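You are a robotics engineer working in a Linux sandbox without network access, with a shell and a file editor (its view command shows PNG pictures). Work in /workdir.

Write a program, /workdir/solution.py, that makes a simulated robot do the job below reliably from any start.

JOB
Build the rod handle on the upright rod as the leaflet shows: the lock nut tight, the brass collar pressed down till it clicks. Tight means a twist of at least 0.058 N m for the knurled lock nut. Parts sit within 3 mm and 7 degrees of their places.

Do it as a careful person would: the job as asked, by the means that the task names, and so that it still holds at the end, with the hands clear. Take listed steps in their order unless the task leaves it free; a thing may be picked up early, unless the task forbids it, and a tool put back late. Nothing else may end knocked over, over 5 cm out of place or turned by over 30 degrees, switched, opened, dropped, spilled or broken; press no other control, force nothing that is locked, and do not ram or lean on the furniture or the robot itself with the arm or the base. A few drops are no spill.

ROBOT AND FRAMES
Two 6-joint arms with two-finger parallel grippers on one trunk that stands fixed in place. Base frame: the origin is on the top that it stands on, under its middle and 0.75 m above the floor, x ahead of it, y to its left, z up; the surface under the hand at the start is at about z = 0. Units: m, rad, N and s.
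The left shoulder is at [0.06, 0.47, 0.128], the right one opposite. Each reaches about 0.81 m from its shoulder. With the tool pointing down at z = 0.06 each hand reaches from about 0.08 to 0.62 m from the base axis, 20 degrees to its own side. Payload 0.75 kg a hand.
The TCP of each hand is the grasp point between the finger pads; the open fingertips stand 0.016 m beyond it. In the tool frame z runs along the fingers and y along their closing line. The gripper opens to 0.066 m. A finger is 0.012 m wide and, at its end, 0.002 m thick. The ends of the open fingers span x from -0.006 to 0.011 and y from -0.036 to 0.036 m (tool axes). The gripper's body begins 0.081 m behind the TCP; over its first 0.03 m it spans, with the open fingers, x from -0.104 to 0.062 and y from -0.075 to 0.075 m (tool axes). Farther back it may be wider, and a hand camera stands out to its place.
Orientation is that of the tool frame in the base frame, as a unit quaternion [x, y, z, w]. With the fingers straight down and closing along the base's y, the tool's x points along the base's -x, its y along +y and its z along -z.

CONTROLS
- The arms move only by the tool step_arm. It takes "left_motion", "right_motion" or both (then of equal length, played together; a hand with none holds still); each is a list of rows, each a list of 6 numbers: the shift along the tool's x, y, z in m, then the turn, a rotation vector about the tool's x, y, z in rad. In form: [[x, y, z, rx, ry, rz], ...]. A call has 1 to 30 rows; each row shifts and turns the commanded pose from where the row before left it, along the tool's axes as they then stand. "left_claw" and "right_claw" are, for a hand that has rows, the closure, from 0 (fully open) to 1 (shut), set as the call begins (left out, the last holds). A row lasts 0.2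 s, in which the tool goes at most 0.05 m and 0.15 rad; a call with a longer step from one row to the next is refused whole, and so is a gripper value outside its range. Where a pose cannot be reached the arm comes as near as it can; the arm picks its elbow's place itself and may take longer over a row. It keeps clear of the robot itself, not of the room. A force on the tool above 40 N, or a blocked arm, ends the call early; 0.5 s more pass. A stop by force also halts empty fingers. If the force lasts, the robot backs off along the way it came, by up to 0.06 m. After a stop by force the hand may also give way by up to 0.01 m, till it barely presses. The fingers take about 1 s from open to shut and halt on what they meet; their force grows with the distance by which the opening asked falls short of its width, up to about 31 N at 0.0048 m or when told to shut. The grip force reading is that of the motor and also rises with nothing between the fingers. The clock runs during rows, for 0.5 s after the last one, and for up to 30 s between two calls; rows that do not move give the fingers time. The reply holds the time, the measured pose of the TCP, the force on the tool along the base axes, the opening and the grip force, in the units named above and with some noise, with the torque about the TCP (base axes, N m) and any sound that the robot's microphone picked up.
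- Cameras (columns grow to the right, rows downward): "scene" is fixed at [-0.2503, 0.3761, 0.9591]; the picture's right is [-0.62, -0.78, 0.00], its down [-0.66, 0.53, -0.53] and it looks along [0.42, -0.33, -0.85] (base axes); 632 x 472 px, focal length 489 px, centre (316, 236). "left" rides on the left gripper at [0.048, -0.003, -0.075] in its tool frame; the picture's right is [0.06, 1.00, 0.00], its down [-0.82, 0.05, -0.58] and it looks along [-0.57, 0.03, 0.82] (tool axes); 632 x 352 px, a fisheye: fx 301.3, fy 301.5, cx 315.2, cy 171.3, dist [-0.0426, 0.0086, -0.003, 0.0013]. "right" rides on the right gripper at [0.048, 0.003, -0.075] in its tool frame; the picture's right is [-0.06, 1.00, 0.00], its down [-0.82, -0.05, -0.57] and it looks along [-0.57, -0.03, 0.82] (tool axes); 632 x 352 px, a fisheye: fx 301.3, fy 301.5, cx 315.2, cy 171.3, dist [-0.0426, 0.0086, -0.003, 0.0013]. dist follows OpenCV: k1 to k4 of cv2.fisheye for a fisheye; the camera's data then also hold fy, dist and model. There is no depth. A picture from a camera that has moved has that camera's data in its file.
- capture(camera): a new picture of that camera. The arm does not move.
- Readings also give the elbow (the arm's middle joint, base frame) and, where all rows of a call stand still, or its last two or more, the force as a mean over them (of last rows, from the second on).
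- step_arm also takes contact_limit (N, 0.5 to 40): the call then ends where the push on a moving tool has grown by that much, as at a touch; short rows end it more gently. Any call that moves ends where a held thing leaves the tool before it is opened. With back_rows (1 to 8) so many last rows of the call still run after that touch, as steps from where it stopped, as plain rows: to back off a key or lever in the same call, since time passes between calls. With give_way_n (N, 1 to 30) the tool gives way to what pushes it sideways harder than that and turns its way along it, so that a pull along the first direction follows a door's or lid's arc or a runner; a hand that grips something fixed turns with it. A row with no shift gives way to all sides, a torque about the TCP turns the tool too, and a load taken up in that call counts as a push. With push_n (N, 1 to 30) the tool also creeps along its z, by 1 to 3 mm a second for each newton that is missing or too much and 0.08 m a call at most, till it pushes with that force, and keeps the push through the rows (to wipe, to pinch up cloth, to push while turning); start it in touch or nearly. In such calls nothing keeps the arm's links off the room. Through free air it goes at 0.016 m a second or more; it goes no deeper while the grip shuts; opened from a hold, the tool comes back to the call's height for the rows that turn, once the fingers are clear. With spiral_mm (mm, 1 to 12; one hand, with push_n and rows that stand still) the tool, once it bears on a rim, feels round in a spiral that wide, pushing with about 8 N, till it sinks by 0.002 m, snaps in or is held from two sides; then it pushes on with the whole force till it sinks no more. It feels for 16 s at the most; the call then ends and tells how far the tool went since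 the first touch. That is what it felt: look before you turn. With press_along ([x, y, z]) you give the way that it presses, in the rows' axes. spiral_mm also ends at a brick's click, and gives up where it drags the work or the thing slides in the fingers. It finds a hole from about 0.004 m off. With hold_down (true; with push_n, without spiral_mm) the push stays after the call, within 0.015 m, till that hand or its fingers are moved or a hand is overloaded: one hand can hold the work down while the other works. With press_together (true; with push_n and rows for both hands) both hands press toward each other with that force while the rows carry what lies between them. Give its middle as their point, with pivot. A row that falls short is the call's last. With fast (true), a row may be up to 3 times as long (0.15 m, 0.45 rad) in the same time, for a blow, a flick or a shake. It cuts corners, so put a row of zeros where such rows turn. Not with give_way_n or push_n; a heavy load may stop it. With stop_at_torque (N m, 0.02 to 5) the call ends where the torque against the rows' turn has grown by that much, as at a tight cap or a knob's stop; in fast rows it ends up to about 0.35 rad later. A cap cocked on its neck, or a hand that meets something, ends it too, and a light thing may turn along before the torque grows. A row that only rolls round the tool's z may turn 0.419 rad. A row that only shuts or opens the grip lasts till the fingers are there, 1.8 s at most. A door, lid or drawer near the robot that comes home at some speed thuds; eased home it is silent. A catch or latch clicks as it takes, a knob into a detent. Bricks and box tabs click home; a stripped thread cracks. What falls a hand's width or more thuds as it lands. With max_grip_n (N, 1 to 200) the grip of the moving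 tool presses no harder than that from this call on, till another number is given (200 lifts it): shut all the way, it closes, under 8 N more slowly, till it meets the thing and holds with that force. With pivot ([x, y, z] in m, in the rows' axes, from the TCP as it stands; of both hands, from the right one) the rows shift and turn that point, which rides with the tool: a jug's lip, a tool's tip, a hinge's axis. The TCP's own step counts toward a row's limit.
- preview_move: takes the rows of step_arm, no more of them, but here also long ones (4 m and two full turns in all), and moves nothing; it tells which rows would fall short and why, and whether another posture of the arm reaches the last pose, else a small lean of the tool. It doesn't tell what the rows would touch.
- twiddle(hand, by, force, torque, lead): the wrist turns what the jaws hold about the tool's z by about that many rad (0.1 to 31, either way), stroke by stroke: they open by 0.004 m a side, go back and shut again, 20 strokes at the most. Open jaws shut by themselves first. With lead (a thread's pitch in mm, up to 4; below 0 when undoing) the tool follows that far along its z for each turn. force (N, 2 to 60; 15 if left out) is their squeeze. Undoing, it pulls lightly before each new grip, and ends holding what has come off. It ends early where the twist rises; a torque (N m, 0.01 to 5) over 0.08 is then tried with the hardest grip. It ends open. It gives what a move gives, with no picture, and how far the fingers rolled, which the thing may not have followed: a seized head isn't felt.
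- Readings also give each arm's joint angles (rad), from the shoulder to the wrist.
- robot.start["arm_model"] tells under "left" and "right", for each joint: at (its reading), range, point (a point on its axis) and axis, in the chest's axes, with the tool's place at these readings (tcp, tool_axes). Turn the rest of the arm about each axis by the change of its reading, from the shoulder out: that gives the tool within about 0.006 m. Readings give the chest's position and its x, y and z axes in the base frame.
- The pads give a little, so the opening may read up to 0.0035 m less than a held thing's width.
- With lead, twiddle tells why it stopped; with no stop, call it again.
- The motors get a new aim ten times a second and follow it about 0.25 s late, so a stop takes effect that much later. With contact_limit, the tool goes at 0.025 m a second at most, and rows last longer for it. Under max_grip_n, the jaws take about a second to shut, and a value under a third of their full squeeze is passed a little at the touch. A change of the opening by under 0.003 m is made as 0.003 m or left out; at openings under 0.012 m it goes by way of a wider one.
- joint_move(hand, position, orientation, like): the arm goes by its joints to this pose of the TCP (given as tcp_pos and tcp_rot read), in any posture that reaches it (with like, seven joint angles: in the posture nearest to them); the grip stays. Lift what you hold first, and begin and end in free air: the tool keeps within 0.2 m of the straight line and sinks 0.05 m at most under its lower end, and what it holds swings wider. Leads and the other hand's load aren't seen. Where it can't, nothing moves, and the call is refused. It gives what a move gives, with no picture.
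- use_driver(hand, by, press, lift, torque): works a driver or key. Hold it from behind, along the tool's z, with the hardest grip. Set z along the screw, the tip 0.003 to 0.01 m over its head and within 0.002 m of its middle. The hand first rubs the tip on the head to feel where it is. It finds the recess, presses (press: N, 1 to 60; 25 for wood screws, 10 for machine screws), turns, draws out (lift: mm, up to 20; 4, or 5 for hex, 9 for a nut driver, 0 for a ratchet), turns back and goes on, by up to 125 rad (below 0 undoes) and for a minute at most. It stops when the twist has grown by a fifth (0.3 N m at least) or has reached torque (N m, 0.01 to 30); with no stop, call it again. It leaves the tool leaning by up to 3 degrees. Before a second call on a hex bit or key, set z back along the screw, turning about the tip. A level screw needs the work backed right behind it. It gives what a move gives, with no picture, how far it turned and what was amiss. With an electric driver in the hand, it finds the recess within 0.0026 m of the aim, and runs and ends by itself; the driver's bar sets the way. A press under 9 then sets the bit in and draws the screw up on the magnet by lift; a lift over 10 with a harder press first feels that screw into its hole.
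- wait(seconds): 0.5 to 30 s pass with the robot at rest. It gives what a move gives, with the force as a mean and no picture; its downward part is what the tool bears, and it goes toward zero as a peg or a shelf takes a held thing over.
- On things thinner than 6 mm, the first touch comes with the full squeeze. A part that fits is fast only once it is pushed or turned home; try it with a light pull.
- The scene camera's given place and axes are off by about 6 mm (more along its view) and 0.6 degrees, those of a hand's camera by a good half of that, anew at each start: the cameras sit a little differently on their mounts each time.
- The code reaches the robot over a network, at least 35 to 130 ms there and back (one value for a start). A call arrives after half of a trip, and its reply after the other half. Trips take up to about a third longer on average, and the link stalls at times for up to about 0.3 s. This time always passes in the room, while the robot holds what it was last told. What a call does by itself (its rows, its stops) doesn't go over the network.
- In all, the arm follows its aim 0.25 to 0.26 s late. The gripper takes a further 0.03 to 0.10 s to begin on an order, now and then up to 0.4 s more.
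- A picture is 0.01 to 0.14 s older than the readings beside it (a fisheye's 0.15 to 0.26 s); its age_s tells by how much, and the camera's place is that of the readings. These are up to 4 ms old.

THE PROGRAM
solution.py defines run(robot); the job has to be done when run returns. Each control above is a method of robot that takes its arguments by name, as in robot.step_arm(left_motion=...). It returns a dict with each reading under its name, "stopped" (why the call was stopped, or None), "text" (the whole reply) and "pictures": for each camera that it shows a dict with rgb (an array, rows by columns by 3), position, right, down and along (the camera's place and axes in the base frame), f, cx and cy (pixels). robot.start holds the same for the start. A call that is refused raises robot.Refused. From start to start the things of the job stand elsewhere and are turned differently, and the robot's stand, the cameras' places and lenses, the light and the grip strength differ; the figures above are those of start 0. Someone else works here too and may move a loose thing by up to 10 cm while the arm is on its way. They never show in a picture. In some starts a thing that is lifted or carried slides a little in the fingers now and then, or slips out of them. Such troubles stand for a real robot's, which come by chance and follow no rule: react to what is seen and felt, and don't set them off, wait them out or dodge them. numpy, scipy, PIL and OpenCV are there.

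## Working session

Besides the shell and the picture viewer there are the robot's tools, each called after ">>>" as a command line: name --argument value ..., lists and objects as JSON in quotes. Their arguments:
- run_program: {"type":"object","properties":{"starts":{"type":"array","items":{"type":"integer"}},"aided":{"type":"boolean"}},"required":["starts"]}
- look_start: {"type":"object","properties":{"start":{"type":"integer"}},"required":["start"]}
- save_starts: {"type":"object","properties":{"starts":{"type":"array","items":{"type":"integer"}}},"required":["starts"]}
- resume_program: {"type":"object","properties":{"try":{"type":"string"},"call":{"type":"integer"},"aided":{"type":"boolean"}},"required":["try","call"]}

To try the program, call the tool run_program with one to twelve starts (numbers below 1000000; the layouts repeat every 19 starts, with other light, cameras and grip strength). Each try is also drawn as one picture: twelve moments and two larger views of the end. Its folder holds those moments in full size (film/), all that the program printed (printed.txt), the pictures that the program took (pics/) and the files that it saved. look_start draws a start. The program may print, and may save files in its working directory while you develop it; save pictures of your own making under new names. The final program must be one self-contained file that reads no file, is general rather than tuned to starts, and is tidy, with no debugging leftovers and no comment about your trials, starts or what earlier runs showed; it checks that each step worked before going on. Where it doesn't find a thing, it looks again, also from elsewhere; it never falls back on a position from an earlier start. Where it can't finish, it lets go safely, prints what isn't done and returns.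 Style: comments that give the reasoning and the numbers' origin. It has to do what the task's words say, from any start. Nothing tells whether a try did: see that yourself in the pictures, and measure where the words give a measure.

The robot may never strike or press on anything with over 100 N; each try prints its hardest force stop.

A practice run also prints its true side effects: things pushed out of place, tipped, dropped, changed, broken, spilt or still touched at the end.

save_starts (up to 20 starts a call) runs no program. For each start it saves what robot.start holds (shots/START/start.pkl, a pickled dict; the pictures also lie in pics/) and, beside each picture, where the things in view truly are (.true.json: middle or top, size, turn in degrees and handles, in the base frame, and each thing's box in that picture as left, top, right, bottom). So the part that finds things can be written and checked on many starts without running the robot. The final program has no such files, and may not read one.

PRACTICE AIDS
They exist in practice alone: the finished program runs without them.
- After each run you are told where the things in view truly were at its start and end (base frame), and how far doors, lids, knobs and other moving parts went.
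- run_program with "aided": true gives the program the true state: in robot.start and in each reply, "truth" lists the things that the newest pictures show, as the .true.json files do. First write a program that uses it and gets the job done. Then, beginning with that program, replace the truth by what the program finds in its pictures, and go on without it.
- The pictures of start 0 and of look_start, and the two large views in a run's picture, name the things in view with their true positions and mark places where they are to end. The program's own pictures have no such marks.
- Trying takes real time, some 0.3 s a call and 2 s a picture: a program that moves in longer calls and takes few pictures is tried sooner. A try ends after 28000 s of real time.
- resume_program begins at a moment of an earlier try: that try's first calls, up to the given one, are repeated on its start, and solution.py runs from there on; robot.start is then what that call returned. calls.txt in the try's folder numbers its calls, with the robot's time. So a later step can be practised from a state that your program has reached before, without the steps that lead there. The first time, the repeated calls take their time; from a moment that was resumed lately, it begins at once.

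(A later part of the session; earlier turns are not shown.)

View /workdir/v/a.png

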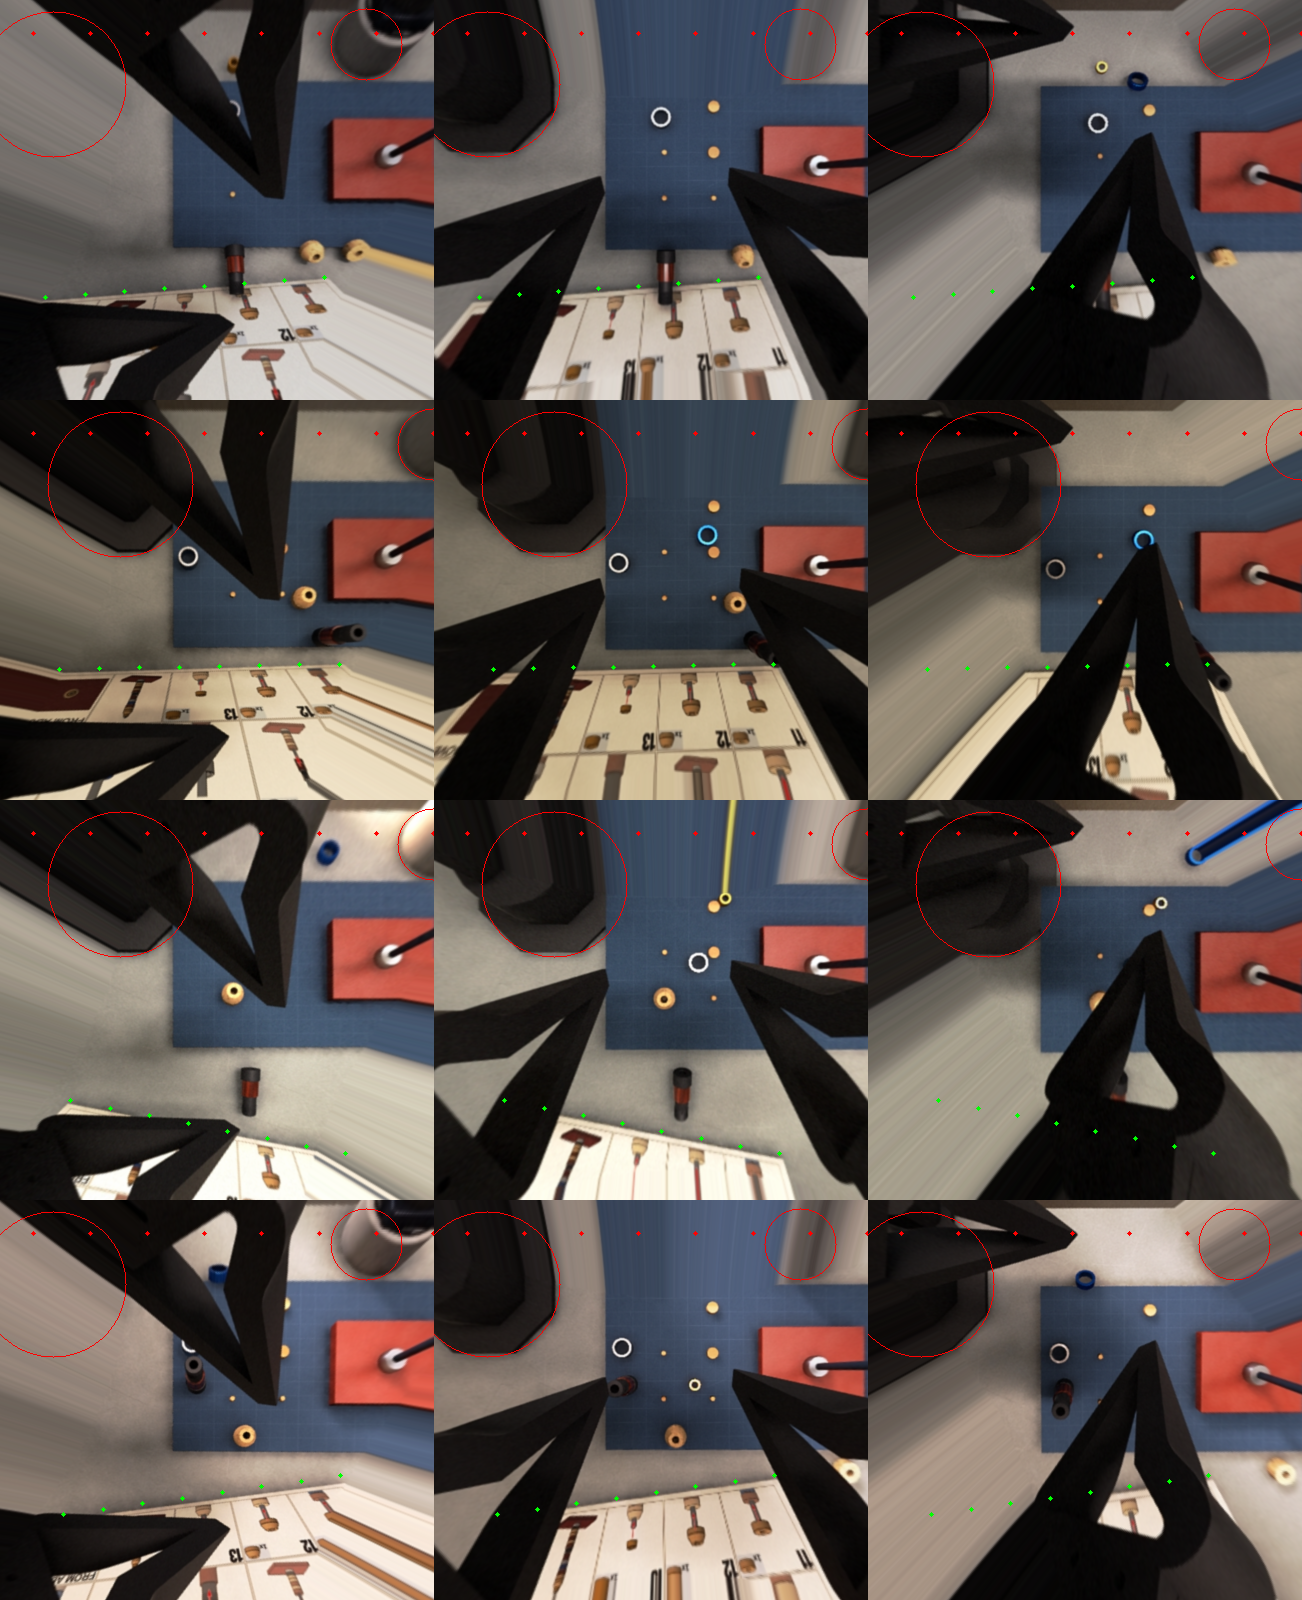

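```bash
cd /workdir && ls . src dev runs && wc -l src/*.py && cat src/10_base.py src/20_view.py
```

```text
.:
dev
pics
runs
shots
solution.py
src
start0
v

dev:
a2.py
a3.py
a4.py
a5.py
a6.py
a7.py
a8.py
e1.py
e2.py
e3.py
e4.py
e5.py
kin.py
lib.py
mont.py
plot.py
rec.py
state7.py
state7.txt
t1.py
t2.py
t3.py
t4.py
t5.py
t6.py
vis0.py

runs:
002_start11
003_start11
004_start11
005_start11
006_start18
006_start9
007_start9
008_start9
009_start9
010_start9
011_start9
012_start9
013_start9
014_start9
015_start19
015_start20
015_start23
015_start24
015_start27
015_start29
015_start31
015_start32
015_start33
015_start34
015_start35
015_start36

src:
10_base.py
20_view.py
30_find.py
40_arm.py
50_room.py
60_job.py
  166 src/10_base.py
  267 src/20_view.py
   55 src/30_find.py
  249 src/40_arm.py
  134 src/50_room.py
   70 src/60_job.py
  941 total
"""Builds the fishing-rod handle on the upright rod, as the leaflet shows.

The arms read their own pose too coarsely for a 9 mm rod, so each hand's camera is first
located against the work board, the stand and the rod, and a model of the arm's errors is fitted
to that. Each part is then found, looked at closely, taken with a leaning hand (so that the rod
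passes in front of the gripper), measured in the fingers, threaded, led down and checked.

All places are in the bench frame: its origin is on the table under the rod, z is up and y runs
along the board. Units are m, rad, N and s. A pose is a pair (position, rotation matrix).
"""
from dataclasses import dataclass

import cv2
import numpy as np
from scipy import ndimage
from scipy.optimize import least_squares
from scipy.sparse.csgraph import dijkstra
from scipy.spatial.transform import Rotation

# ---------------------------------------------------------------------------------------------
# The kit. Sizes are measured in calibrated hand-camera pictures.
# ---------------------------------------------------------------------------------------------

# The leaflet's steps 2 to 13.
ORDER = ['rubber', 'pale', 'pale', 'dark', 'pale', 'dark', 'seat', 'hood', 'nut',
         'dark', 'pale', 'cone', 'collar']


class Shape:
    """A turned body: its outline as (height, radius) from the foot up, and its bore, in mm."""

    def __init__(self, name, outline_mm, bore_mm):
        self.name = name
        self.profile = np.array(outline_mm, float) / 1000
        self.bore = bore_mm / 1000
        self.height = self.profile[-1, 0]
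        self.radius = self.profile[:, 1].max()
        self.profile[:, 0] -= self.height / 2  # heights count from the middle
        self.reversible = np.allclose(self.profile[:, 1], self.profile[::-1, 1])


SHAPES = {
    'rubber': Shape('rubber butt ring', [(0, 15.7), (12, 15.7)], 5.0),
    'pale': Shape('pale cork ring', [(0, 15), (12.6, 15)], 5.0),
    'dark': Shape('dark cork ring', [(0, 15), (12.6, 15)], 5.0),
    'seat': Shape('reel seat', [(0, 13.5), (15, 13.5), (15, 11.8), (38, 11.8), (38, 9.4),
                                (66, 9.4)], 5.0),
    'hood': Shape('sliding hood', [(0, 13.5), (14, 13.5)], 10.0),
    'nut': Shape('knurled lock nut', [(0, 13.7), (11, 13.7)], 10.0),
    'cone': Shape('cork nose cone', [(0, 15), (6.5, 15), (20, 9.8)], 5.0),
    'collar': Shape('brass collar', [(0, 8.5), (9, 8.5)], 4.7),
    'peg': Shape('small peg of the board', [(0, 4), (5, 4)], 0),
    'stud': Shape('large peg of the board', [(0, 8.5), (5, 8.5)], 0),
}

BOARD = (0.120, 0.290, 0.010)    # half sizes along x and y, and the height of the top
STAND = (0.0541, 0.0691, 0.026)  # the same for the red plate, inside its 1 mm bevel
FLANGE_TOP = 0.036               # where the first part comes to rest
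ROD_TOP, ROD_RADIUS = 0.239, 0.0045
TAPER, TIP_RADIUS = 0.0045, 0.0024

UP = np.array([0.0, 0.0, 1.0])


class Trouble(Exception):
    """A step did not work; it may be tried again."""


# ---------------------------------------------------------------------------------------------
# Geometry
# ---------------------------------------------------------------------------------------------

def norm(v):
    return np.linalg.norm(v, axis=-1)


def unit(v):
    v = np.asarray(v, float)
    return v / (norm(v)[..., None] + 1e-12)


def angle_between(a, b):
    return np.arccos(np.clip(unit(a) @ unit(b), -1, 1))


def rotation(vector):
    return Rotation.from_rotvec(vector).as_matrix()


def rotation_vector(matrix):
    return Rotation.from_matrix(matrix).as_rotvec()


def about(axis, angle):
    """Rotation matrices about the coordinate axis 0, 1 or 2."""
    i, j = (axis + 1) % 3, (axis + 2) % 3
    m = np.zeros(np.shape(angle) + (3, 3))
    m[..., axis, axis] = 1
    m[..., i, i] = m[..., j, j] = np.cos(angle)
    m[..., j, i], m[..., i, j] = np.sin(angle), -np.sin(angle)
    return m


def frame_on(axis):
    """A rotation whose z is the given axis."""
    z = unit(axis)
    y = unit(np.cross(z, [1, 0, 0] if abs(z[0]) < 0.8 else [0, 1, 0]))
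    return np.c_[np.cross(y, z), y, z]


def swing(a, b):
    """The shortest rotation that takes direction a to b."""
    return rotation(unit(np.cross(a, b)) * angle_between(a, b))


def leaning(heading, lean):
    """A hand that points toward the heading, `lean` off straight down, its camera on top."""
    return about(2, heading) @ about(1, -lean) @ about(0, np.pi)


def compose(a, b):
    return a[0] + a[1] @ b[0], a[1] @ b[1]


def inverse(a):
    return -a[1].T @ a[0], a[1].T


def nudged(pose, step):
    """The pose shifted by step[:3] and turned about its own origin by step[3:]."""
    return pose[0] + step[:3], rotation(step[3:]) @ pose[1]


def ground_height(points):
    """The height of the table, board or stand under the points."""
    height = np.zeros(np.shape(points)[:-1])
    for half_x, half_y, top in (BOARD, STAND):
        height[(abs(points[..., 0]) < half_x) & (abs(points[..., 1]) < half_y)] = top
    return height


@dataclass(eq=False)
class Part:
    """A part's middle and axis (foot to top), and how well a picture bore that out (0 to 1)."""
    kind: str
    centre: np.ndarray
    axis: np.ndarray
    score: float = 0.0

    @property
    def shape(self):
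        return SHAPES[self.kind]

    @property
    def foot(self):
        return self.centre - self.axis * self.shape.height / 2

    def moved(self, pose):
        return Part(self.kind, pose[0] + pose[1] @ self.centre, pose[1] @ self.axis, self.score)

    def rims(self):
        """Points round each corner of the outline."""
        a = np.linspace(0, 2 * np.pi, 24, endpoint=False)
        local = [np.c_[r * np.cos(a), r * np.sin(a), h + 0 * a] for h, r in self.shape.profile]
        return self.centre + np.vstack(local) @ frame_on(self.axis).T


# ---------------------------------------------------------------------------------------------
# Pictures, and fitting known outlines to them
# ---------------------------------------------------------------------------------------------

def sample(image, pixels):
    """The image at fractional (column, row) places."""
    grid = pixels.reshape(-1, pixels.shape[-2], 2).astype(np.float32)
    values = cv2.remap(image, grid, None, cv2.INTER_LINEAR, borderMode=cv2.BORDER_REPLICATE)
    return values.reshape(pixels.shape[:-1] + image.shape[2:])


class View:
    """A picture with its lens and its camera's pose (axes: right, down, along)."""

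    def __init__(self, picture, pose):
        self.pose = pose
        self.focal = np.array([picture['f'], picture.get('fy', picture['f'])])
        self.middle = np.array([picture['cx'], picture['cy']])
        self.fisheye = picture.get('dist')
        self.image = cv2.GaussianBlur(np.asarray(picture['rgb'], np.float32), (0, 0), 0.7)
        # In logarithms light and colour cast are mere offsets; the 12 calms the grain in the dark.
        self.log = np.log(self.image + 12)
        self.free = np.zeros(self.image.shape[:2], np.uint8)  # 0 where the view is blocked
        self.free[2:-2, 2:-2] = 1

    def _stretch(self, angle):
        return 1 + sum(k * angle ** (2 * i + 2) for i, k in enumerate(self.fisheye))

    def project(self, points, pose=None):
        position, axes = pose or self.pose
        p = (points - position) @ axes
        if self.fisheye is None:
            return p[..., :2] / p[..., 2:] * self.focal + self.middle
        angle = np.arctan2(norm(p[..., :2]), p[..., 2])[..., None]
        return unit(p[..., :2]) * angle * self._stretch(angle) * self.focal + self.middle

    def on_plane(self, pixels, height):
        """Where the pixels' rays meet a level plane."""
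        x = (np.asarray(pixels, float) - self.middle) / self.focal
        radius = norm(x)[..., None]
        angle = np.arctan(radius)
        if self.fisheye is not None:
            for _ in range(6):
                angle = radius / self._stretch(angle)
        ray = np.concatenate([unit(x) * np.sin(angle), np.cos(angle)], -1) @ self.pose[1].T
        return self.pose[0] + ray * (height - self.pose[0][2]) / np.minimum(ray[..., 2:], -1e-3)

    def scale_at(self, point):
        """Pixels per metre."""
        return self.focal[0] / norm(point - self.pose[0])

    def sees(self, pixels):
        return sample(self.free, pixels) > 0

    def silhouette(self, points, border=0):
        """A mask of the hull of the points, `border` pixels wider."""
        hull = cv2.convexHull(np.round(self.project(points)).astype(np.int32))
        mask = cv2.fillConvexPoly(np.zeros_like(self.free), hull, 1)
        return cv2.polylines(mask, [hull], True, 1, 2 * border + 1) > 0

    def across(self, points, tangents):
        """The pixels of points on edges, and the edges' normals in the picture."""
        pixels = self.project(points)
        along = self.project(points + 2e-4 * tangents) - pixels
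        return pixels, unit(np.c_[-along[:, 1], along[:, 0]])

    def nearest_edges(self, pixels, normals, reach, strength=None):
        """Looks along each normal for a strong, near edge. Gives its pixel and its strength."""
        offsets = np.arange(-reach - 0.5, reach + 0.6, 0.5)
        line = pixels[:, None] + normals[:, None] * offsets[:, None]
        half = normals[:, None] / 2
        if strength is None:
            g = norm(sample(self.image, line + half) - sample(self.image, line - half))
        else:
            g = strength(line, half)
        peaks = g[:, 1:-1] * ((g[:, 1:-1] >= g[:, 2:]) & (g[:, 1:-1] > g[:, :-2]))
        i = np.arange(len(pixels))
        k = (peaks * np.exp(-(offsets[1:-1] / reach) ** 2)).argmax(1) + 1
        vertex = (g[i, k - 1] - g[i, k + 1]) / (2 * (g[i, k - 1] + g[i, k + 1]) - 4 * g[i, k] - 1e-6)
        found = pixels + normals * (offsets[k] + 0.5 * np.clip(vertex, -1, 1))[:, None]
        return found, peaks[i, k - 1] * self.sees(found) * self.sees(pixels)


EDGE = 4.0  # grey levels per pixel; the cameras' grain stays below this


def fit_step(pixels_of, found, normals, tolerance, prior):
    """A robust least-squares step that brings model edges onto found ones.

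    pixels_of(step) gives the model's pixels and prior(step) the other residuals, in standard
    deviations. Returns the step and the information that the edges alone give about it."""
    def misses(step):
        return ((pixels_of(step) - found) * normals).sum(1) / tolerance

    zero = np.zeros(6)
    miss, pull = misses(zero), prior(zero)
    slope = np.array([misses(e) - miss for e in np.eye(6) * 1e-6]).T / 1e-6
    pull_slope = np.array([prior(e) - pull for e in np.eye(6) * 1e-6]).T / 1e-6
    step = zero
    for softness in (9, 4, 1, 1, 1):
        weighted = slope.T / (1 + (miss + slope @ step) ** 2 / softness)
        step = -np.linalg.solve(weighted @ slope + pull_slope.T @ pull_slope,
                                weighted @ miss + pull_slope.T @ pull)
    return step, weighted @ slope


def visible(profile, bore, eye, points):
    """Which points on a turned body the body itself does not hide (all in its own frame)."""
    way = points[:, None] + unit(eye - points)[:, None] * np.geomspace(4e-4, 0.1, 22)[:, None]
    radius = norm(way[..., :2])
    wall = np.interp(way[..., 2], profile[:, 0], profile[:, 1], 0, 0)
    return ~((radius < wall - 2e-5) & (radius > bore + 2e-5)).any(1)


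def turned_edges(profile, bore, eye, spacing):
    """Points and tangents of the rims and flanks that an eye sees of a turned body."""
    points, tangents = [], []
    mouths = [(profile[0, 0], bore), (profile[-1, 0], bore)] if bore else []
    for h, r in list(profile) + mouths:
        a = np.linspace(0, 2 * np.pi, max(10, int(2 * np.pi * r / spacing)), endpoint=False)
        points.append(np.c_[r * np.cos(a), r * np.sin(a), h + 0 * a])
        tangents.append(np.c_[-np.sin(a), np.cos(a), 0 * a])
    aside = norm(eye[:2]) + 1e-9
    for (h0, r0), (h1, r1) in zip(profile, profile[1:]):
        if h1 == h0:
            continue
        grazing = (r0 + (r1 - r0) / (h1 - h0) * (eye[2] - h0)) / aside
        if abs(grazing) > 0.97:
            continue
        count = max(1, int((h1 - h0) * aside / norm(eye - UP * (h0 + h1) / 2) / spacing))
        for a in np.arctan2(eye[1], eye[0]) + np.array([-1, 1]) * np.arccos(grazing):
            out = np.array([np.cos(a), np.sin(a), 0])
            low, run = out * r0 + UP * h0, out * (r1 - r0) + UP * (h1 - h0)
            points.append(low + run * (np.arange(count)[:, None] + 0.5) / count)
            tangents.append(np.tile(unit(run), (count, 1)))
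    points, tangents = np.vstack(points), np.vstack(tangents)
    seen = visible(profile, bore, eye, points)
    return points[seen], tangents[seen]


def plate_edges(plate, spacing):
    """Points round the top of the board or the stand, and their outward directions."""
    points, outward = [], []
    for axis, sign in ((0, 1), (0, -1), (1, 1), (1, -1)):
        run = np.arange(0.008 - plate[1 - axis], plate[1 - axis] - 0.007, spacing)[:, None]
        out = np.eye(3)[axis] * sign
        points.append(out * plate[axis] + np.eye(3)[1 - axis] * run + UP * plate[2])
        outward.append(np.tile(out, (len(run), 1)))
    return np.vstack(points), np.vstack(outward)


def bench_edges(view, reach, bare_from):
    """Matches of the board's, the stand's and the rod's edges: points, pixels and normals."""
    warmth = view.log[..., 0] - view.log[..., 2]
    red = view.image[..., 0]
    eye = view.pose[0]
    matches = []
    # Outward, the blue board gives way to the warmer table and the red stand to the blue board.
    for plate, spacing, sign, least in ((BOARD, 0.005, 1, 0.2), (STAND, 0.003, -1, 0.5)):
        points, outward = plate_edges(plate, spacing)
        if plate is BOARD and reach < 10:  # its dark flank blurs the edges that face the camera
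            averted = ((eye - points) * outward).sum(1) < 0
            points, outward = points[averted], outward[averted]

        def strength(line, half):
            change = sample(warmth, line + 8 * half) - sample(warmth, line - 8 * half)
            step = sample(red, line + half) - sample(red, line - half)
            return np.maximum(sign * step, 0) * (sign * change > least)

        pixels, normals = view.across(points, np.cross(UP, outward))
        matches.append((points, normals, *view.nearest_edges(pixels, normals, reach, strength)))
    if reach < 10 and bare_from < ROD_TOP - 2 * TAPER:
        rod = np.array([(bare_from, ROD_RADIUS), (ROD_TOP - TAPER, ROD_RADIUS),
                        (ROD_TOP, TIP_RADIUS)])
        points, tangents = turned_edges(rod, 0, eye, 0.0008)
        keep = (points[:, 2] > ROD_TOP - 0.04) | (np.arange(len(points)) % 3 == 0)
        keep &= points[:, 2] > bare_from + 0.002
        pixels, normals = view.across(points[keep], tangents[keep])
        matches.append((points[keep], normals, *view.nearest_edges(pixels, normals, reach)))
    points, normals, found, strengths = (np.concatenate(m) for m in zip(*matches))
    good = strengths > EDGE
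    return points[good], found[good], normals[good]


def locate_camera(view, doubt, bare_from):
    """Corrects the view's pose against the bench. `doubt` is how far off (m) it may be; its
    turn may be off by 3 rad per metre of that. Returns the edges' information and number."""
    guess = view.pose
    spread = np.repeat([doubt, 3 * doubt], 3)
    for reach in [r for r in (50, 35, 22, 12) if r < doubt * 4000] + [8, 6, 4, 2.5, 2]:
        points, found, normals = bench_edges(view, reach, bare_from)
        so_far = np.r_[view.pose[0] - guess[0], rotation_vector(view.pose[1] @ guess[1].T)]
        # Neighbouring edge points err alike, so the guess counts three times as sure as it is.
        step, information = fit_step(lambda s: view.project(points, nudged(view.pose, s)), found,
                                     normals, reach / 4, lambda s: 3 * (so_far + s) / spread)
        view.pose = nudged(view.pose, step)
    on_edge = abs(((view.project(points) - found) * normals).sum(1)) < 0.8
    return information / 9, int(on_edge.sum())


# A finger in the hand's frame, with y counted outward from its gripping face (from the hand
# cameras' pictures; the task gives the tip's z): the corners of its blade and of its knuckle.
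FINGER_BACK, FINGER_TIP_TOP = (0.0199, 0.0121, -0.0309), (0.0081, 0.0, 0.016)
FINGER_TIP_LOW, FINGER_BELLY = (-0.0022, 0.0, 0.016), (-0.0116, 0.0, -0.0409)
FINGER_BLADE = [FINGER_BACK, FINGER_TIP_TOP, FINGER_TIP_LOW, FINGER_BELLY, (-0.016, 0, -0.065),
                (0.024, 0.016, -0.045), (0.02, 0, -0.065)]
FINGER_KNUCKLE = [(0.024, 0, -0.043), (0.0305, 0, -0.05), (0.0305, 0.02, -0.05),
                  (0.02, 0.03, -0.075), (-0.016, 0, -0.065), (0, 0.02, -0.085)]


def finger_points(corners, opening, side):
    return (np.array(corners) + [0, opening / 2, 0]) * [1, side, 1]


def locate_on_hand(views, opening):
    """The camera's place in the hand's frame, from the dark outline of the open fingers.
    The views come with the camera's nominal pose in that frame."""
    points, tangents = [], []
    for side in (-1, 1):
        corners = finger_points(FINGER_BLADE[:4], opening, side)
        for a, b, count in zip(corners, corners[1:], (20, 12, 20)):
            points.append(a + (b - a) * np.linspace(0.1, 0.9, count)[:, None])
            tangents.append(np.tile(unit(b - a) * side, (count, 1)))
    points, tangents = np.vstack(points), np.vstack(tangents)
    view = views[0]
    view.image = np.mean([v.image for v in views], axis=0)  # only the fingers stay sharp
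    grey = np.log(cv2.GaussianBlur(view.image.mean(2), (0, 0), 1.3) + 15)
    normals = view.across(points, tangents)[1]
    # The mounts are off by about 3 mm along each axis; search four times that.
    shifts = np.stack(np.meshgrid(*[np.arange(-12, 13) / 1000] * 3), -1).reshape(-1, 3)
    pixels = view.project(points - shifts[:, None])
    contrast = sample(grey, pixels + 2.5 * normals) - sample(grey, pixels - 2.5 * normals)
    view.pose = (view.pose[0] + shifts[np.clip(contrast, -0.4, 0.4).mean(1).argmax()], view.pose[1])
    for reach in (4, 3, 2):
        pixels, normals = view.across(points, tangents)
        found = view.nearest_edges(pixels, normals, reach)[0]
        step = fit_step(lambda s: view.project(points, nudged(view.pose, s)), found, normals,
                        reach / 4, lambda s: s / np.repeat([0.003, 1e-5], 3))[0]
        view.pose = nudged(view.pose, step)
    return view.pose


def find_bench(picture):
    """The bench's pose in the robot's base frame, to about 1 cm, from the scene camera."""
    axes = np.c_[picture['right'], picture['down'], picture['along']]
    view = View(picture, (np.array(picture['position']), axes))
    cell = 0.002
    x, y = np.meshgrid(np.arange(-0.05, 0.55, cell), np.arange(-0.6, 0.6, cell), indexing='ij')
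    places = np.stack([x, y, 0 * x + STAND[2]], -1)
    top_down = sample(view.log, view.project(places))
    warmth = top_down[..., 0] - top_down[..., 2]
    redness = top_down[..., 0] - top_down[..., 1]
    # The stand is the rectangle of its size that is redder and warmer than what borders it.
    u, v = np.meshgrid(*[np.arange(-55, 56) * cell] * 2, indexing='ij')
    best = (0.0, None)
    for turn in np.radians(np.arange(-30, 31, 2)):
        local = np.stack([u, v, 0 * u], -1) @ about(2, turn)
        beyond = np.maximum(abs(local[..., 0]) - STAND[0], abs(local[..., 1]) - STAND[1])
        inner, outer = (beyond < 0) & (beyond > -0.02), (beyond > 0) & (beyond < 0.02)
        fit = cv2.filter2D(warmth + redness, -1, inner / inner.sum() - outer / outer.sum())
        i = np.unravel_index(fit.argmax(), fit.shape)
        best = max(best, (fit[i], (places[i] * [1, 1, 0], about(2, turn))), key=lambda b: b[0])
    if best[0] < 0.8:  # the stand scores about 2
        raise Trouble('the rod stand is not in view')
    return best[1]
```

```bash
cd /workdir && cat src/30_find.py src/40_arm.py
```

```text
# ---------------------------------------------------------------------------------------------
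# Finding the parts
# ---------------------------------------------------------------------------------------------

def outline_matches(part, view, reach):
    """The part's edge points in free view, their normals, and the nearest edges' pixels and
    strengths."""
    frame = frame_on(part.axis)
    points, tangents = turned_edges(part.shape.profile, part.shape.bore,
                                    (view.pose[0] - part.centre) @ frame,
                                    3 / view.scale_at(part.centre))
    points = part.centre + points @ frame.T
    pixels, normals = view.across(points, tangents @ frame.T)

    def strength(line, half):
        """Only what changes across the model's edge counts, not what changes along it."""
        along = half[..., ::-1] * [1, -1]
        change = [norm(sample(view.image, line + d) - sample(view.image, line - d))
                  for d in (half, along)]
        brightness = sample(view.image, line).mean((1, 2))[:, None] + 25
        return np.maximum(change[0] - 0.7 * change[1], 0) / brightness

    found, strengths = view.nearest_edges(pixels, normals, reach, strength)
    seen = view.sees(pixels)
    return points[seen], normals[seen], found[seen], strengths[seen]


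PART_EDGE = 0.05  # relative change per pixel; the grain stays below this


def fit_part(guess, views, reaches, spread=(0.004, 0.004, 0.004, 0.2)):
    """Moves a part till its outline lies on the pictures' edges. `spread` tells how far the
    guess may be off along x, y and z and in its turn. The score is the outline's share found."""
    part, spread = guess, np.repeat(spread, [1, 1, 1, 3])
    for reach in reaches:
        matches = [outline_matches(part, view, reach) for view in views]
        normals, found, strengths = (np.concatenate([m[i] for m in matches]) for i in (1, 2, 3))
        good = strengths > PART_EDGE
        if good.sum() < 8:
            return Part(guess.kind, guess.centre, guess.axis)

        def pixels_of(step):
            turn = rotation(step[3:])
            return np.vstack([view.project((m[0] - part.centre) @ turn.T + part.centre + step[:3])
                              for view, m in zip(views, matches)])[good]

        so_far = np.r_[part.centre - guess.centre, np.cross(guess.axis, part.axis)]
        step = fit_step(pixels_of, found[good], normals[good], reach / 4,
                        lambda s: 3 * (so_far + s) / spread)[0]
        miss = ((pixels_of(step) - found[good]) * normals[good]).sum(1)
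        part = Part(part.kind, part.centre + step[:3], rotation(step[3:]) @ part.axis,
                    np.exp(-(miss / 0.9) ** 2).sum() / len(good))
    return part

# ---------------------------------------------------------------------------------------------
# The arms
# ---------------------------------------------------------------------------------------------

# Link lengths from robot.start['arm_model'].
SHOULDER = np.array([0.06, 0.47, 0.128])
UPPER_ARM, FOREARM, WRIST_TO_TCP = np.array([0.0595, 0.0, 0.30]), 0.30, 0.20
# The joints' ranges less a margin. The elbow stays bent, since a stretched arm reads its friction
# as a large force, and the wrist bends to one side only, which keeps it off its singularity.
JOINT_LOW = np.array([-2.6, -1.6, 0.55, -2.93, 0.2, -2.93])
JOINT_HIGH = np.array([2.6, 1.15, 3.02, 2.93, 2.12, 2.93])
FULL_OPENING = 0.066
# The cameras' nominal mounts (task text): position and rotation vector in the tool frame.
MOUNTS = {'left': ([0.048, -0.0029, -0.0746], [-0.4902, -0.4610, 1.4598]),
          'right': ([0.048, 0.0029, -0.0746], [-0.4688, -0.4979, 1.5747])}
CAMERA_DIP = np.radians(35)  # how far it looks in toward the fingers
# Friction: half of the way that a joint's command goes on reversing before the joint follows.
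PLAY = np.array([3.5, 15.0, 10.0, 4.0, 4.5, 3.0]) / 1000
# Expected size of what the calibration finds: the joints' zeros, their sag per metre of
# overhang, the base's place, and the camera's place and turn on its mount.
ERROR_SPREAD = np.repeat([0.04, 0.02, 0.015, 0.002, 0.004, 0.006], [6, 6, 2, 1, 3, 3])


class Arm:
    """One arm: its kinematics, its calibration and its moves. Poses are those of the fingers."""

    def __init__(self, robot, name, base):
        self.robot, self.name, self.base = robot, name, base
        self.side = 1 if name == 'left' else -1
        self.shoulder = SHOULDER * [1, self.side, 1]
        self.mount = (np.array(MOUNTS[name][0]), rotation(MOUNTS[name][1]))
        self.camera_on_hand = self.mount
        self.errors = np.zeros(len(ERROR_SPREAD))
        self.sightings = []  # (joints, camera position, camera axes, weight)
        self.touch_up = (np.zeros(3), np.eye(3))  # what the last picture adds to the model
        self.slack = np.zeros(6)  # where each joint's command stands within its play
        self.held = None  # the part in the fingers, in the hand's frame
        self.heard = ''
        self.read(robot.start)
        self.aim = self.joints.copy()

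    # Kinematics -------------------------------------------------------------------------------

    def chain(self, q):
        """TCP, tool axes, elbow and wrist in the base frame, for one or many postures."""
        q, mirror = np.moveaxis(q, -1, 0), -self.side
        axes = about(2, mirror * q[0]) @ about(1, q[1])
        elbow = self.shoulder + axes @ UPPER_ARM
        axes = axes @ about(1, q[2])
        wrist = elbow + axes[..., 2] * FOREARM
        axes = axes @ about(2, mirror * q[3]) @ about(1, q[4]) @ about(2, mirror * q[5])
        return wrist + axes[..., 2] * WRIST_TO_TCP, axes, elbow, wrist

    def jacobian(self, q):
        """The TCP's shift and turn (rows) for a rad of each joint (columns)."""
        tcp, axes = self.chain(q + np.eye(7, 6) * 1e-6)[:2]
        return np.c_[tcp[:6] - tcp[6], rotation_vector(axes[:6] @ axes[6].T)].T / 1e-6

    def unchain(self, tcp, axes):
        """The inverse of chain; out of reach, the elbow comes out stretched."""
        mirror, upper = -self.side, norm(UPPER_ARM)
        crook = np.arctan2(UPPER_ARM[0], UPPER_ARM[2])
        w = tcp - axes[:, 2] * WRIST_TO_TCP - self.shoulder
        bend = np.arccos(np.clip((w @ w - upper ** 2 - FOREARM ** 2) / (2 * upper * FOREARM), -1, 1))
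        heading = np.arctan2(w[1], w[0])
        pitch = (np.arctan2(norm(w[:2]), w[2])
                 - np.arctan2(FOREARM * np.sin(bend), upper + FOREARM * np.cos(bend)))
        m = (about(2, heading) @ about(1, pitch + bend)).T @ axes
        return np.array([mirror * heading, pitch - crook, bend + crook,
                         mirror * np.arctan2(m[1, 2], m[0, 2]), np.arccos(np.clip(m[2, 2], -1, 1)),
                         mirror * np.arctan2(m[2, 1], -m[2, 0])])

    @staticmethod
    def _misreading(q, errors):
        """How far the joints truly are from their readings: a zero error and a sag."""
        forearm = q[..., 1] + q[..., 2]
        s, c = np.sin(forearm), np.cos(forearm)
        s3, c3, s4, c4 = np.sin(q[..., 3]), np.cos(q[..., 3]), np.sin(q[..., 4]), np.cos(q[..., 4])
        elbow = FOREARM * s + WRIST_TO_TCP / 3 * (s * c4 + c * s4 * c3)
        overhang = np.stack([0 * s, 0.45 * np.sin(q[..., 1] + 0.2) + elbow, elbow,
                             -WRIST_TO_TCP * s * s4 * s3, WRIST_TO_TCP * (c * s4 + s * c4 * c3),
                             0 * s], -1)
        return errors[:6] + errors[6:12] * overhang

    def camera_model(self, q, errors):
        tcp, axes = self.chain(q + self._misreading(q, errors))[:2]
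        position, turn = nudged(self.mount, errors[15:])
        return ((tcp + axes @ position) @ self.base[1].T + self.base[0] + errors[12:15],
                self.base[1] @ axes @ turn)

    def hand(self, q=None):
        """The hand's true pose now, or at the given joint readings."""
        position, axes = compose(self.camera_model(self.joints if q is None else q, self.errors),
                                 inverse(self.camera_on_hand))
        return position @ self.touch_up[1].T + self.touch_up[0], self.touch_up[1] @ axes

    def solve(self, pose):
        """The joint readings at which the hand truly has this pose, or None."""
        base = compose(self.touch_up, (self.base[0] + self.errors[12:15], self.base[1]))
        camera = compose(inverse(base), compose(pose, self.camera_on_hand))
        q = true = self.unchain(*compose(camera, inverse(nudged(self.mount, self.errors[15:]))))
        for _ in range(2):
            q = true - self._misreading(q, self.errors)
        return q if np.all(q > JOINT_LOW) and np.all(q < JOINT_HIGH) else None

    def line(self, start, end, step):
        """Postures along the straight way between two poses, or None."""
        turn = rotation_vector(end[1] @ start[1].T)
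        count = int(max(norm(end[0] - start[0]) / step, norm(turn) / 0.08)) + 1
        way = [self.solve(nudged(start, np.r_[end[0] - start[0], turn] * t))
               for t in np.arange(1, count + 1) / count]
        if any(q is None for q in way) or np.any(abs(np.diff(way, axis=0)) > 1):
            return None
        return np.array(way)

    # Seeing -----------------------------------------------------------------------------------

    def look(self, bare_from):
        """Takes a picture, locates it on the bench and improves the arm's model with it."""
        picture = self.snap()
        if not self.sightings:
            first = self.robot.start['pictures'][self.name]
            self.camera_on_hand = locate_on_hand([View(p, self.mount) for p in (picture, first)],
                                                 self.opening)
        doubt = max(0.015 / (1 + len(self.sightings)), 0.0015)
        view = View(picture, self.camera_model(self.joints, self.errors))
        hand = compose(view.pose, inverse(self.camera_on_hand))
        for corners in (FINGER_BLADE, FINGER_KNUCKLE):
            for side in (-1, 1):
                finger = finger_points(corners, self.opening, side) @ hand[1].T + hand[0]
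                view.free[view.silhouette(finger, 3)] = 0
        rows, columns = np.indices(view.free.shape)
        view.free[np.hypot(columns - view.middle[0], rows - view.middle[1]) > 305] = 0  # lens rim
        unblocked = view.free.copy()
        if self.held:
            view.free[view.silhouette(self.held.moved(hand).rims(), 6)] = 0
        information, view.matches = locate_camera(view, doubt, bare_from)
        view.free = unblocked
        if view.matches > 40:
            # The model itself is good to about 0.5 mm and 1.5 mrad.
            spread = (np.linalg.inv(information + np.eye(6))
                      + np.diag(np.repeat([0.0005, 0.0015], 3) ** 2))
            weight = np.linalg.cholesky(np.linalg.inv(spread)).T
            self.sightings.append((self.joints, *view.pose, weight))
            self._calibrate()
        self.touch_up = compose(view.pose, inverse(self.camera_model(self.joints, self.errors)))
        return view

    def snap(self):
        self.read(self.robot.wait(seconds=0.5))  # pictures are up to 0.26 s old
        return self.robot.capture(camera=self.name)['pictures'][self.name]

    def _calibrate(self):
        q, positions, axes, weights = (np.array(column) for column in zip(*self.sightings))

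        def residuals(errors):
            position, turn = self.camera_model(q, errors)
            miss = np.c_[position - positions, rotation_vector(turn @ axes.transpose(0, 2, 1))]
            return np.r_[(weights @ miss[..., None]).ravel(), errors / ERROR_SPREAD]

        self.errors = least_squares(residuals, self.errors, x_scale=ERROR_SPREAD, loss='soft_l1',
                                    f_scale=2, max_nfev=25).x

    # Moving -----------------------------------------------------------------------------------

    def read(self, reply):
        """Takes the readings in. The joint angles are rounded to 0.1 degrees, so they are
        refined with the TCP's position (good to 0.05 mm) and its turn (1.2 mrad)."""
        q = np.delete(reply[self.name + '_joint angles'], 2)  # the third is a placeholder
        tcp, axes = self.chain(q)[:2]
        turn = Rotation.from_quat(reply[self.name + '_tcp_rot']).as_matrix() @ axes.T
        weight = 0.0006 / np.repeat([0.00005, 0.0012], 3)
        slope = self.jacobian(q) * weight[:, None]
        miss = np.r_[reply[self.name + '_tcp_pos'] - tcp, rotation_vector(turn)] * weight
        self.joints = q + np.linalg.solve(slope.T @ slope + np.eye(6), slope.T @ miss)
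        self.opening = reply[self.name + '_opening']
        self.reply = reply

    def send(self, aims, **options):
        """Commands these joint aims, one a row, or more rows where one would be too long."""
        rows = []
        for aim in aims:
            count = 0
            while True:
                count += 1
                tcp, axes = self.chain(np.linspace(self.aim, aim, count + 1))[:2]
                back = axes[:-1].transpose(0, 2, 1)
                shifts = (back @ np.diff(tcp, axis=0)[..., None])[..., 0]
                turns = rotation_vector(back @ axes[1:])
                if norm(shifts).max() < 0.045 and norm(turns).max() < 0.145:
                    break
            rows += np.c_[shifts, turns].tolist()
            self.aim = aim
        for i in range(0, len(rows), 30):
            self.read(self.robot.step_arm(**{self.name + '_motion': rows[i:i + 30]}, **options))
            if self.reply['stopped']:
                self.restart()
                raise Trouble('the arm stopped: ' + str(self.reply['stopped']))

    def restart(self):
        """After a stop or a skill of the robot's own, the command goes on from where it stands."""
        self.aim, self.slack = self.joints.copy(), np.zeros(6)

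    def follow(self, way, **options):
        """Goes through the postures, taking up each joint's play where it reverses."""
        aims, aim, last, slack = [], self.aim, self.joints, self.slack
        for q in way:
            wanted = np.where(abs(q - last) > 3e-4, np.sign(q - last) * PLAY, slack)
            aim = aim + (q - last) + (wanted - slack)
            aims.append(aim)
            last, slack = q, wanted
        self.send(aims, **options)
        self.slack = np.clip(slack + last - self.joints, -PLAY, PLAY)

    def glide(self, pose, step=0.015, **options):
        """Goes straight to the pose, `step` a row."""
        way = self.line(self.hand(), pose, step)
        if way is None:
            raise Trouble('a straight move is out of reach')
        self.follow(way, **options)

    def settle(self, pose, point, within, tries=8):
        """Brings a point of the hand to where the pose has it, `within` (x, y, z). The last
        millimetres are left to the joints with little friction, at the cost of a slight turn."""
        goal = pose[0] + pose[1] @ point

        def miss(q):
            position, axes = self.hand(q)
            return np.r_[(position + axes @ point - goal) / within,
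                         rotation_vector(axes @ pose[1].T) / 0.02]

        for _ in range(tries):
            now = miss(self.joints)
            if abs(now).max() < 1:
                return True
            slope = np.array([miss(self.joints + e) - now for e in np.eye(6) * 1e-5]).T / 1e-5
            step = -np.linalg.solve(slope.T @ slope + np.diag((PLAY / 1.2e-4) ** 2), slope.T @ now)
            step[abs(step) < PLAY / 8] = 0
            self.follow([self.joints + 0.8 * step])
        return abs(miss(self.joints)).max() < 1

    def claw(self, opening):
        return {self.name + '_claw': float(np.clip(1 - opening / FULL_OPENING, 0, 1))}

    def grip(self, opening, **options):
        """Sets the fingers and waits for them: about 1 s, and up to 0.5 s till they begin."""
        self.send([self.aim] * 5, **self.claw(opening), **options)
```

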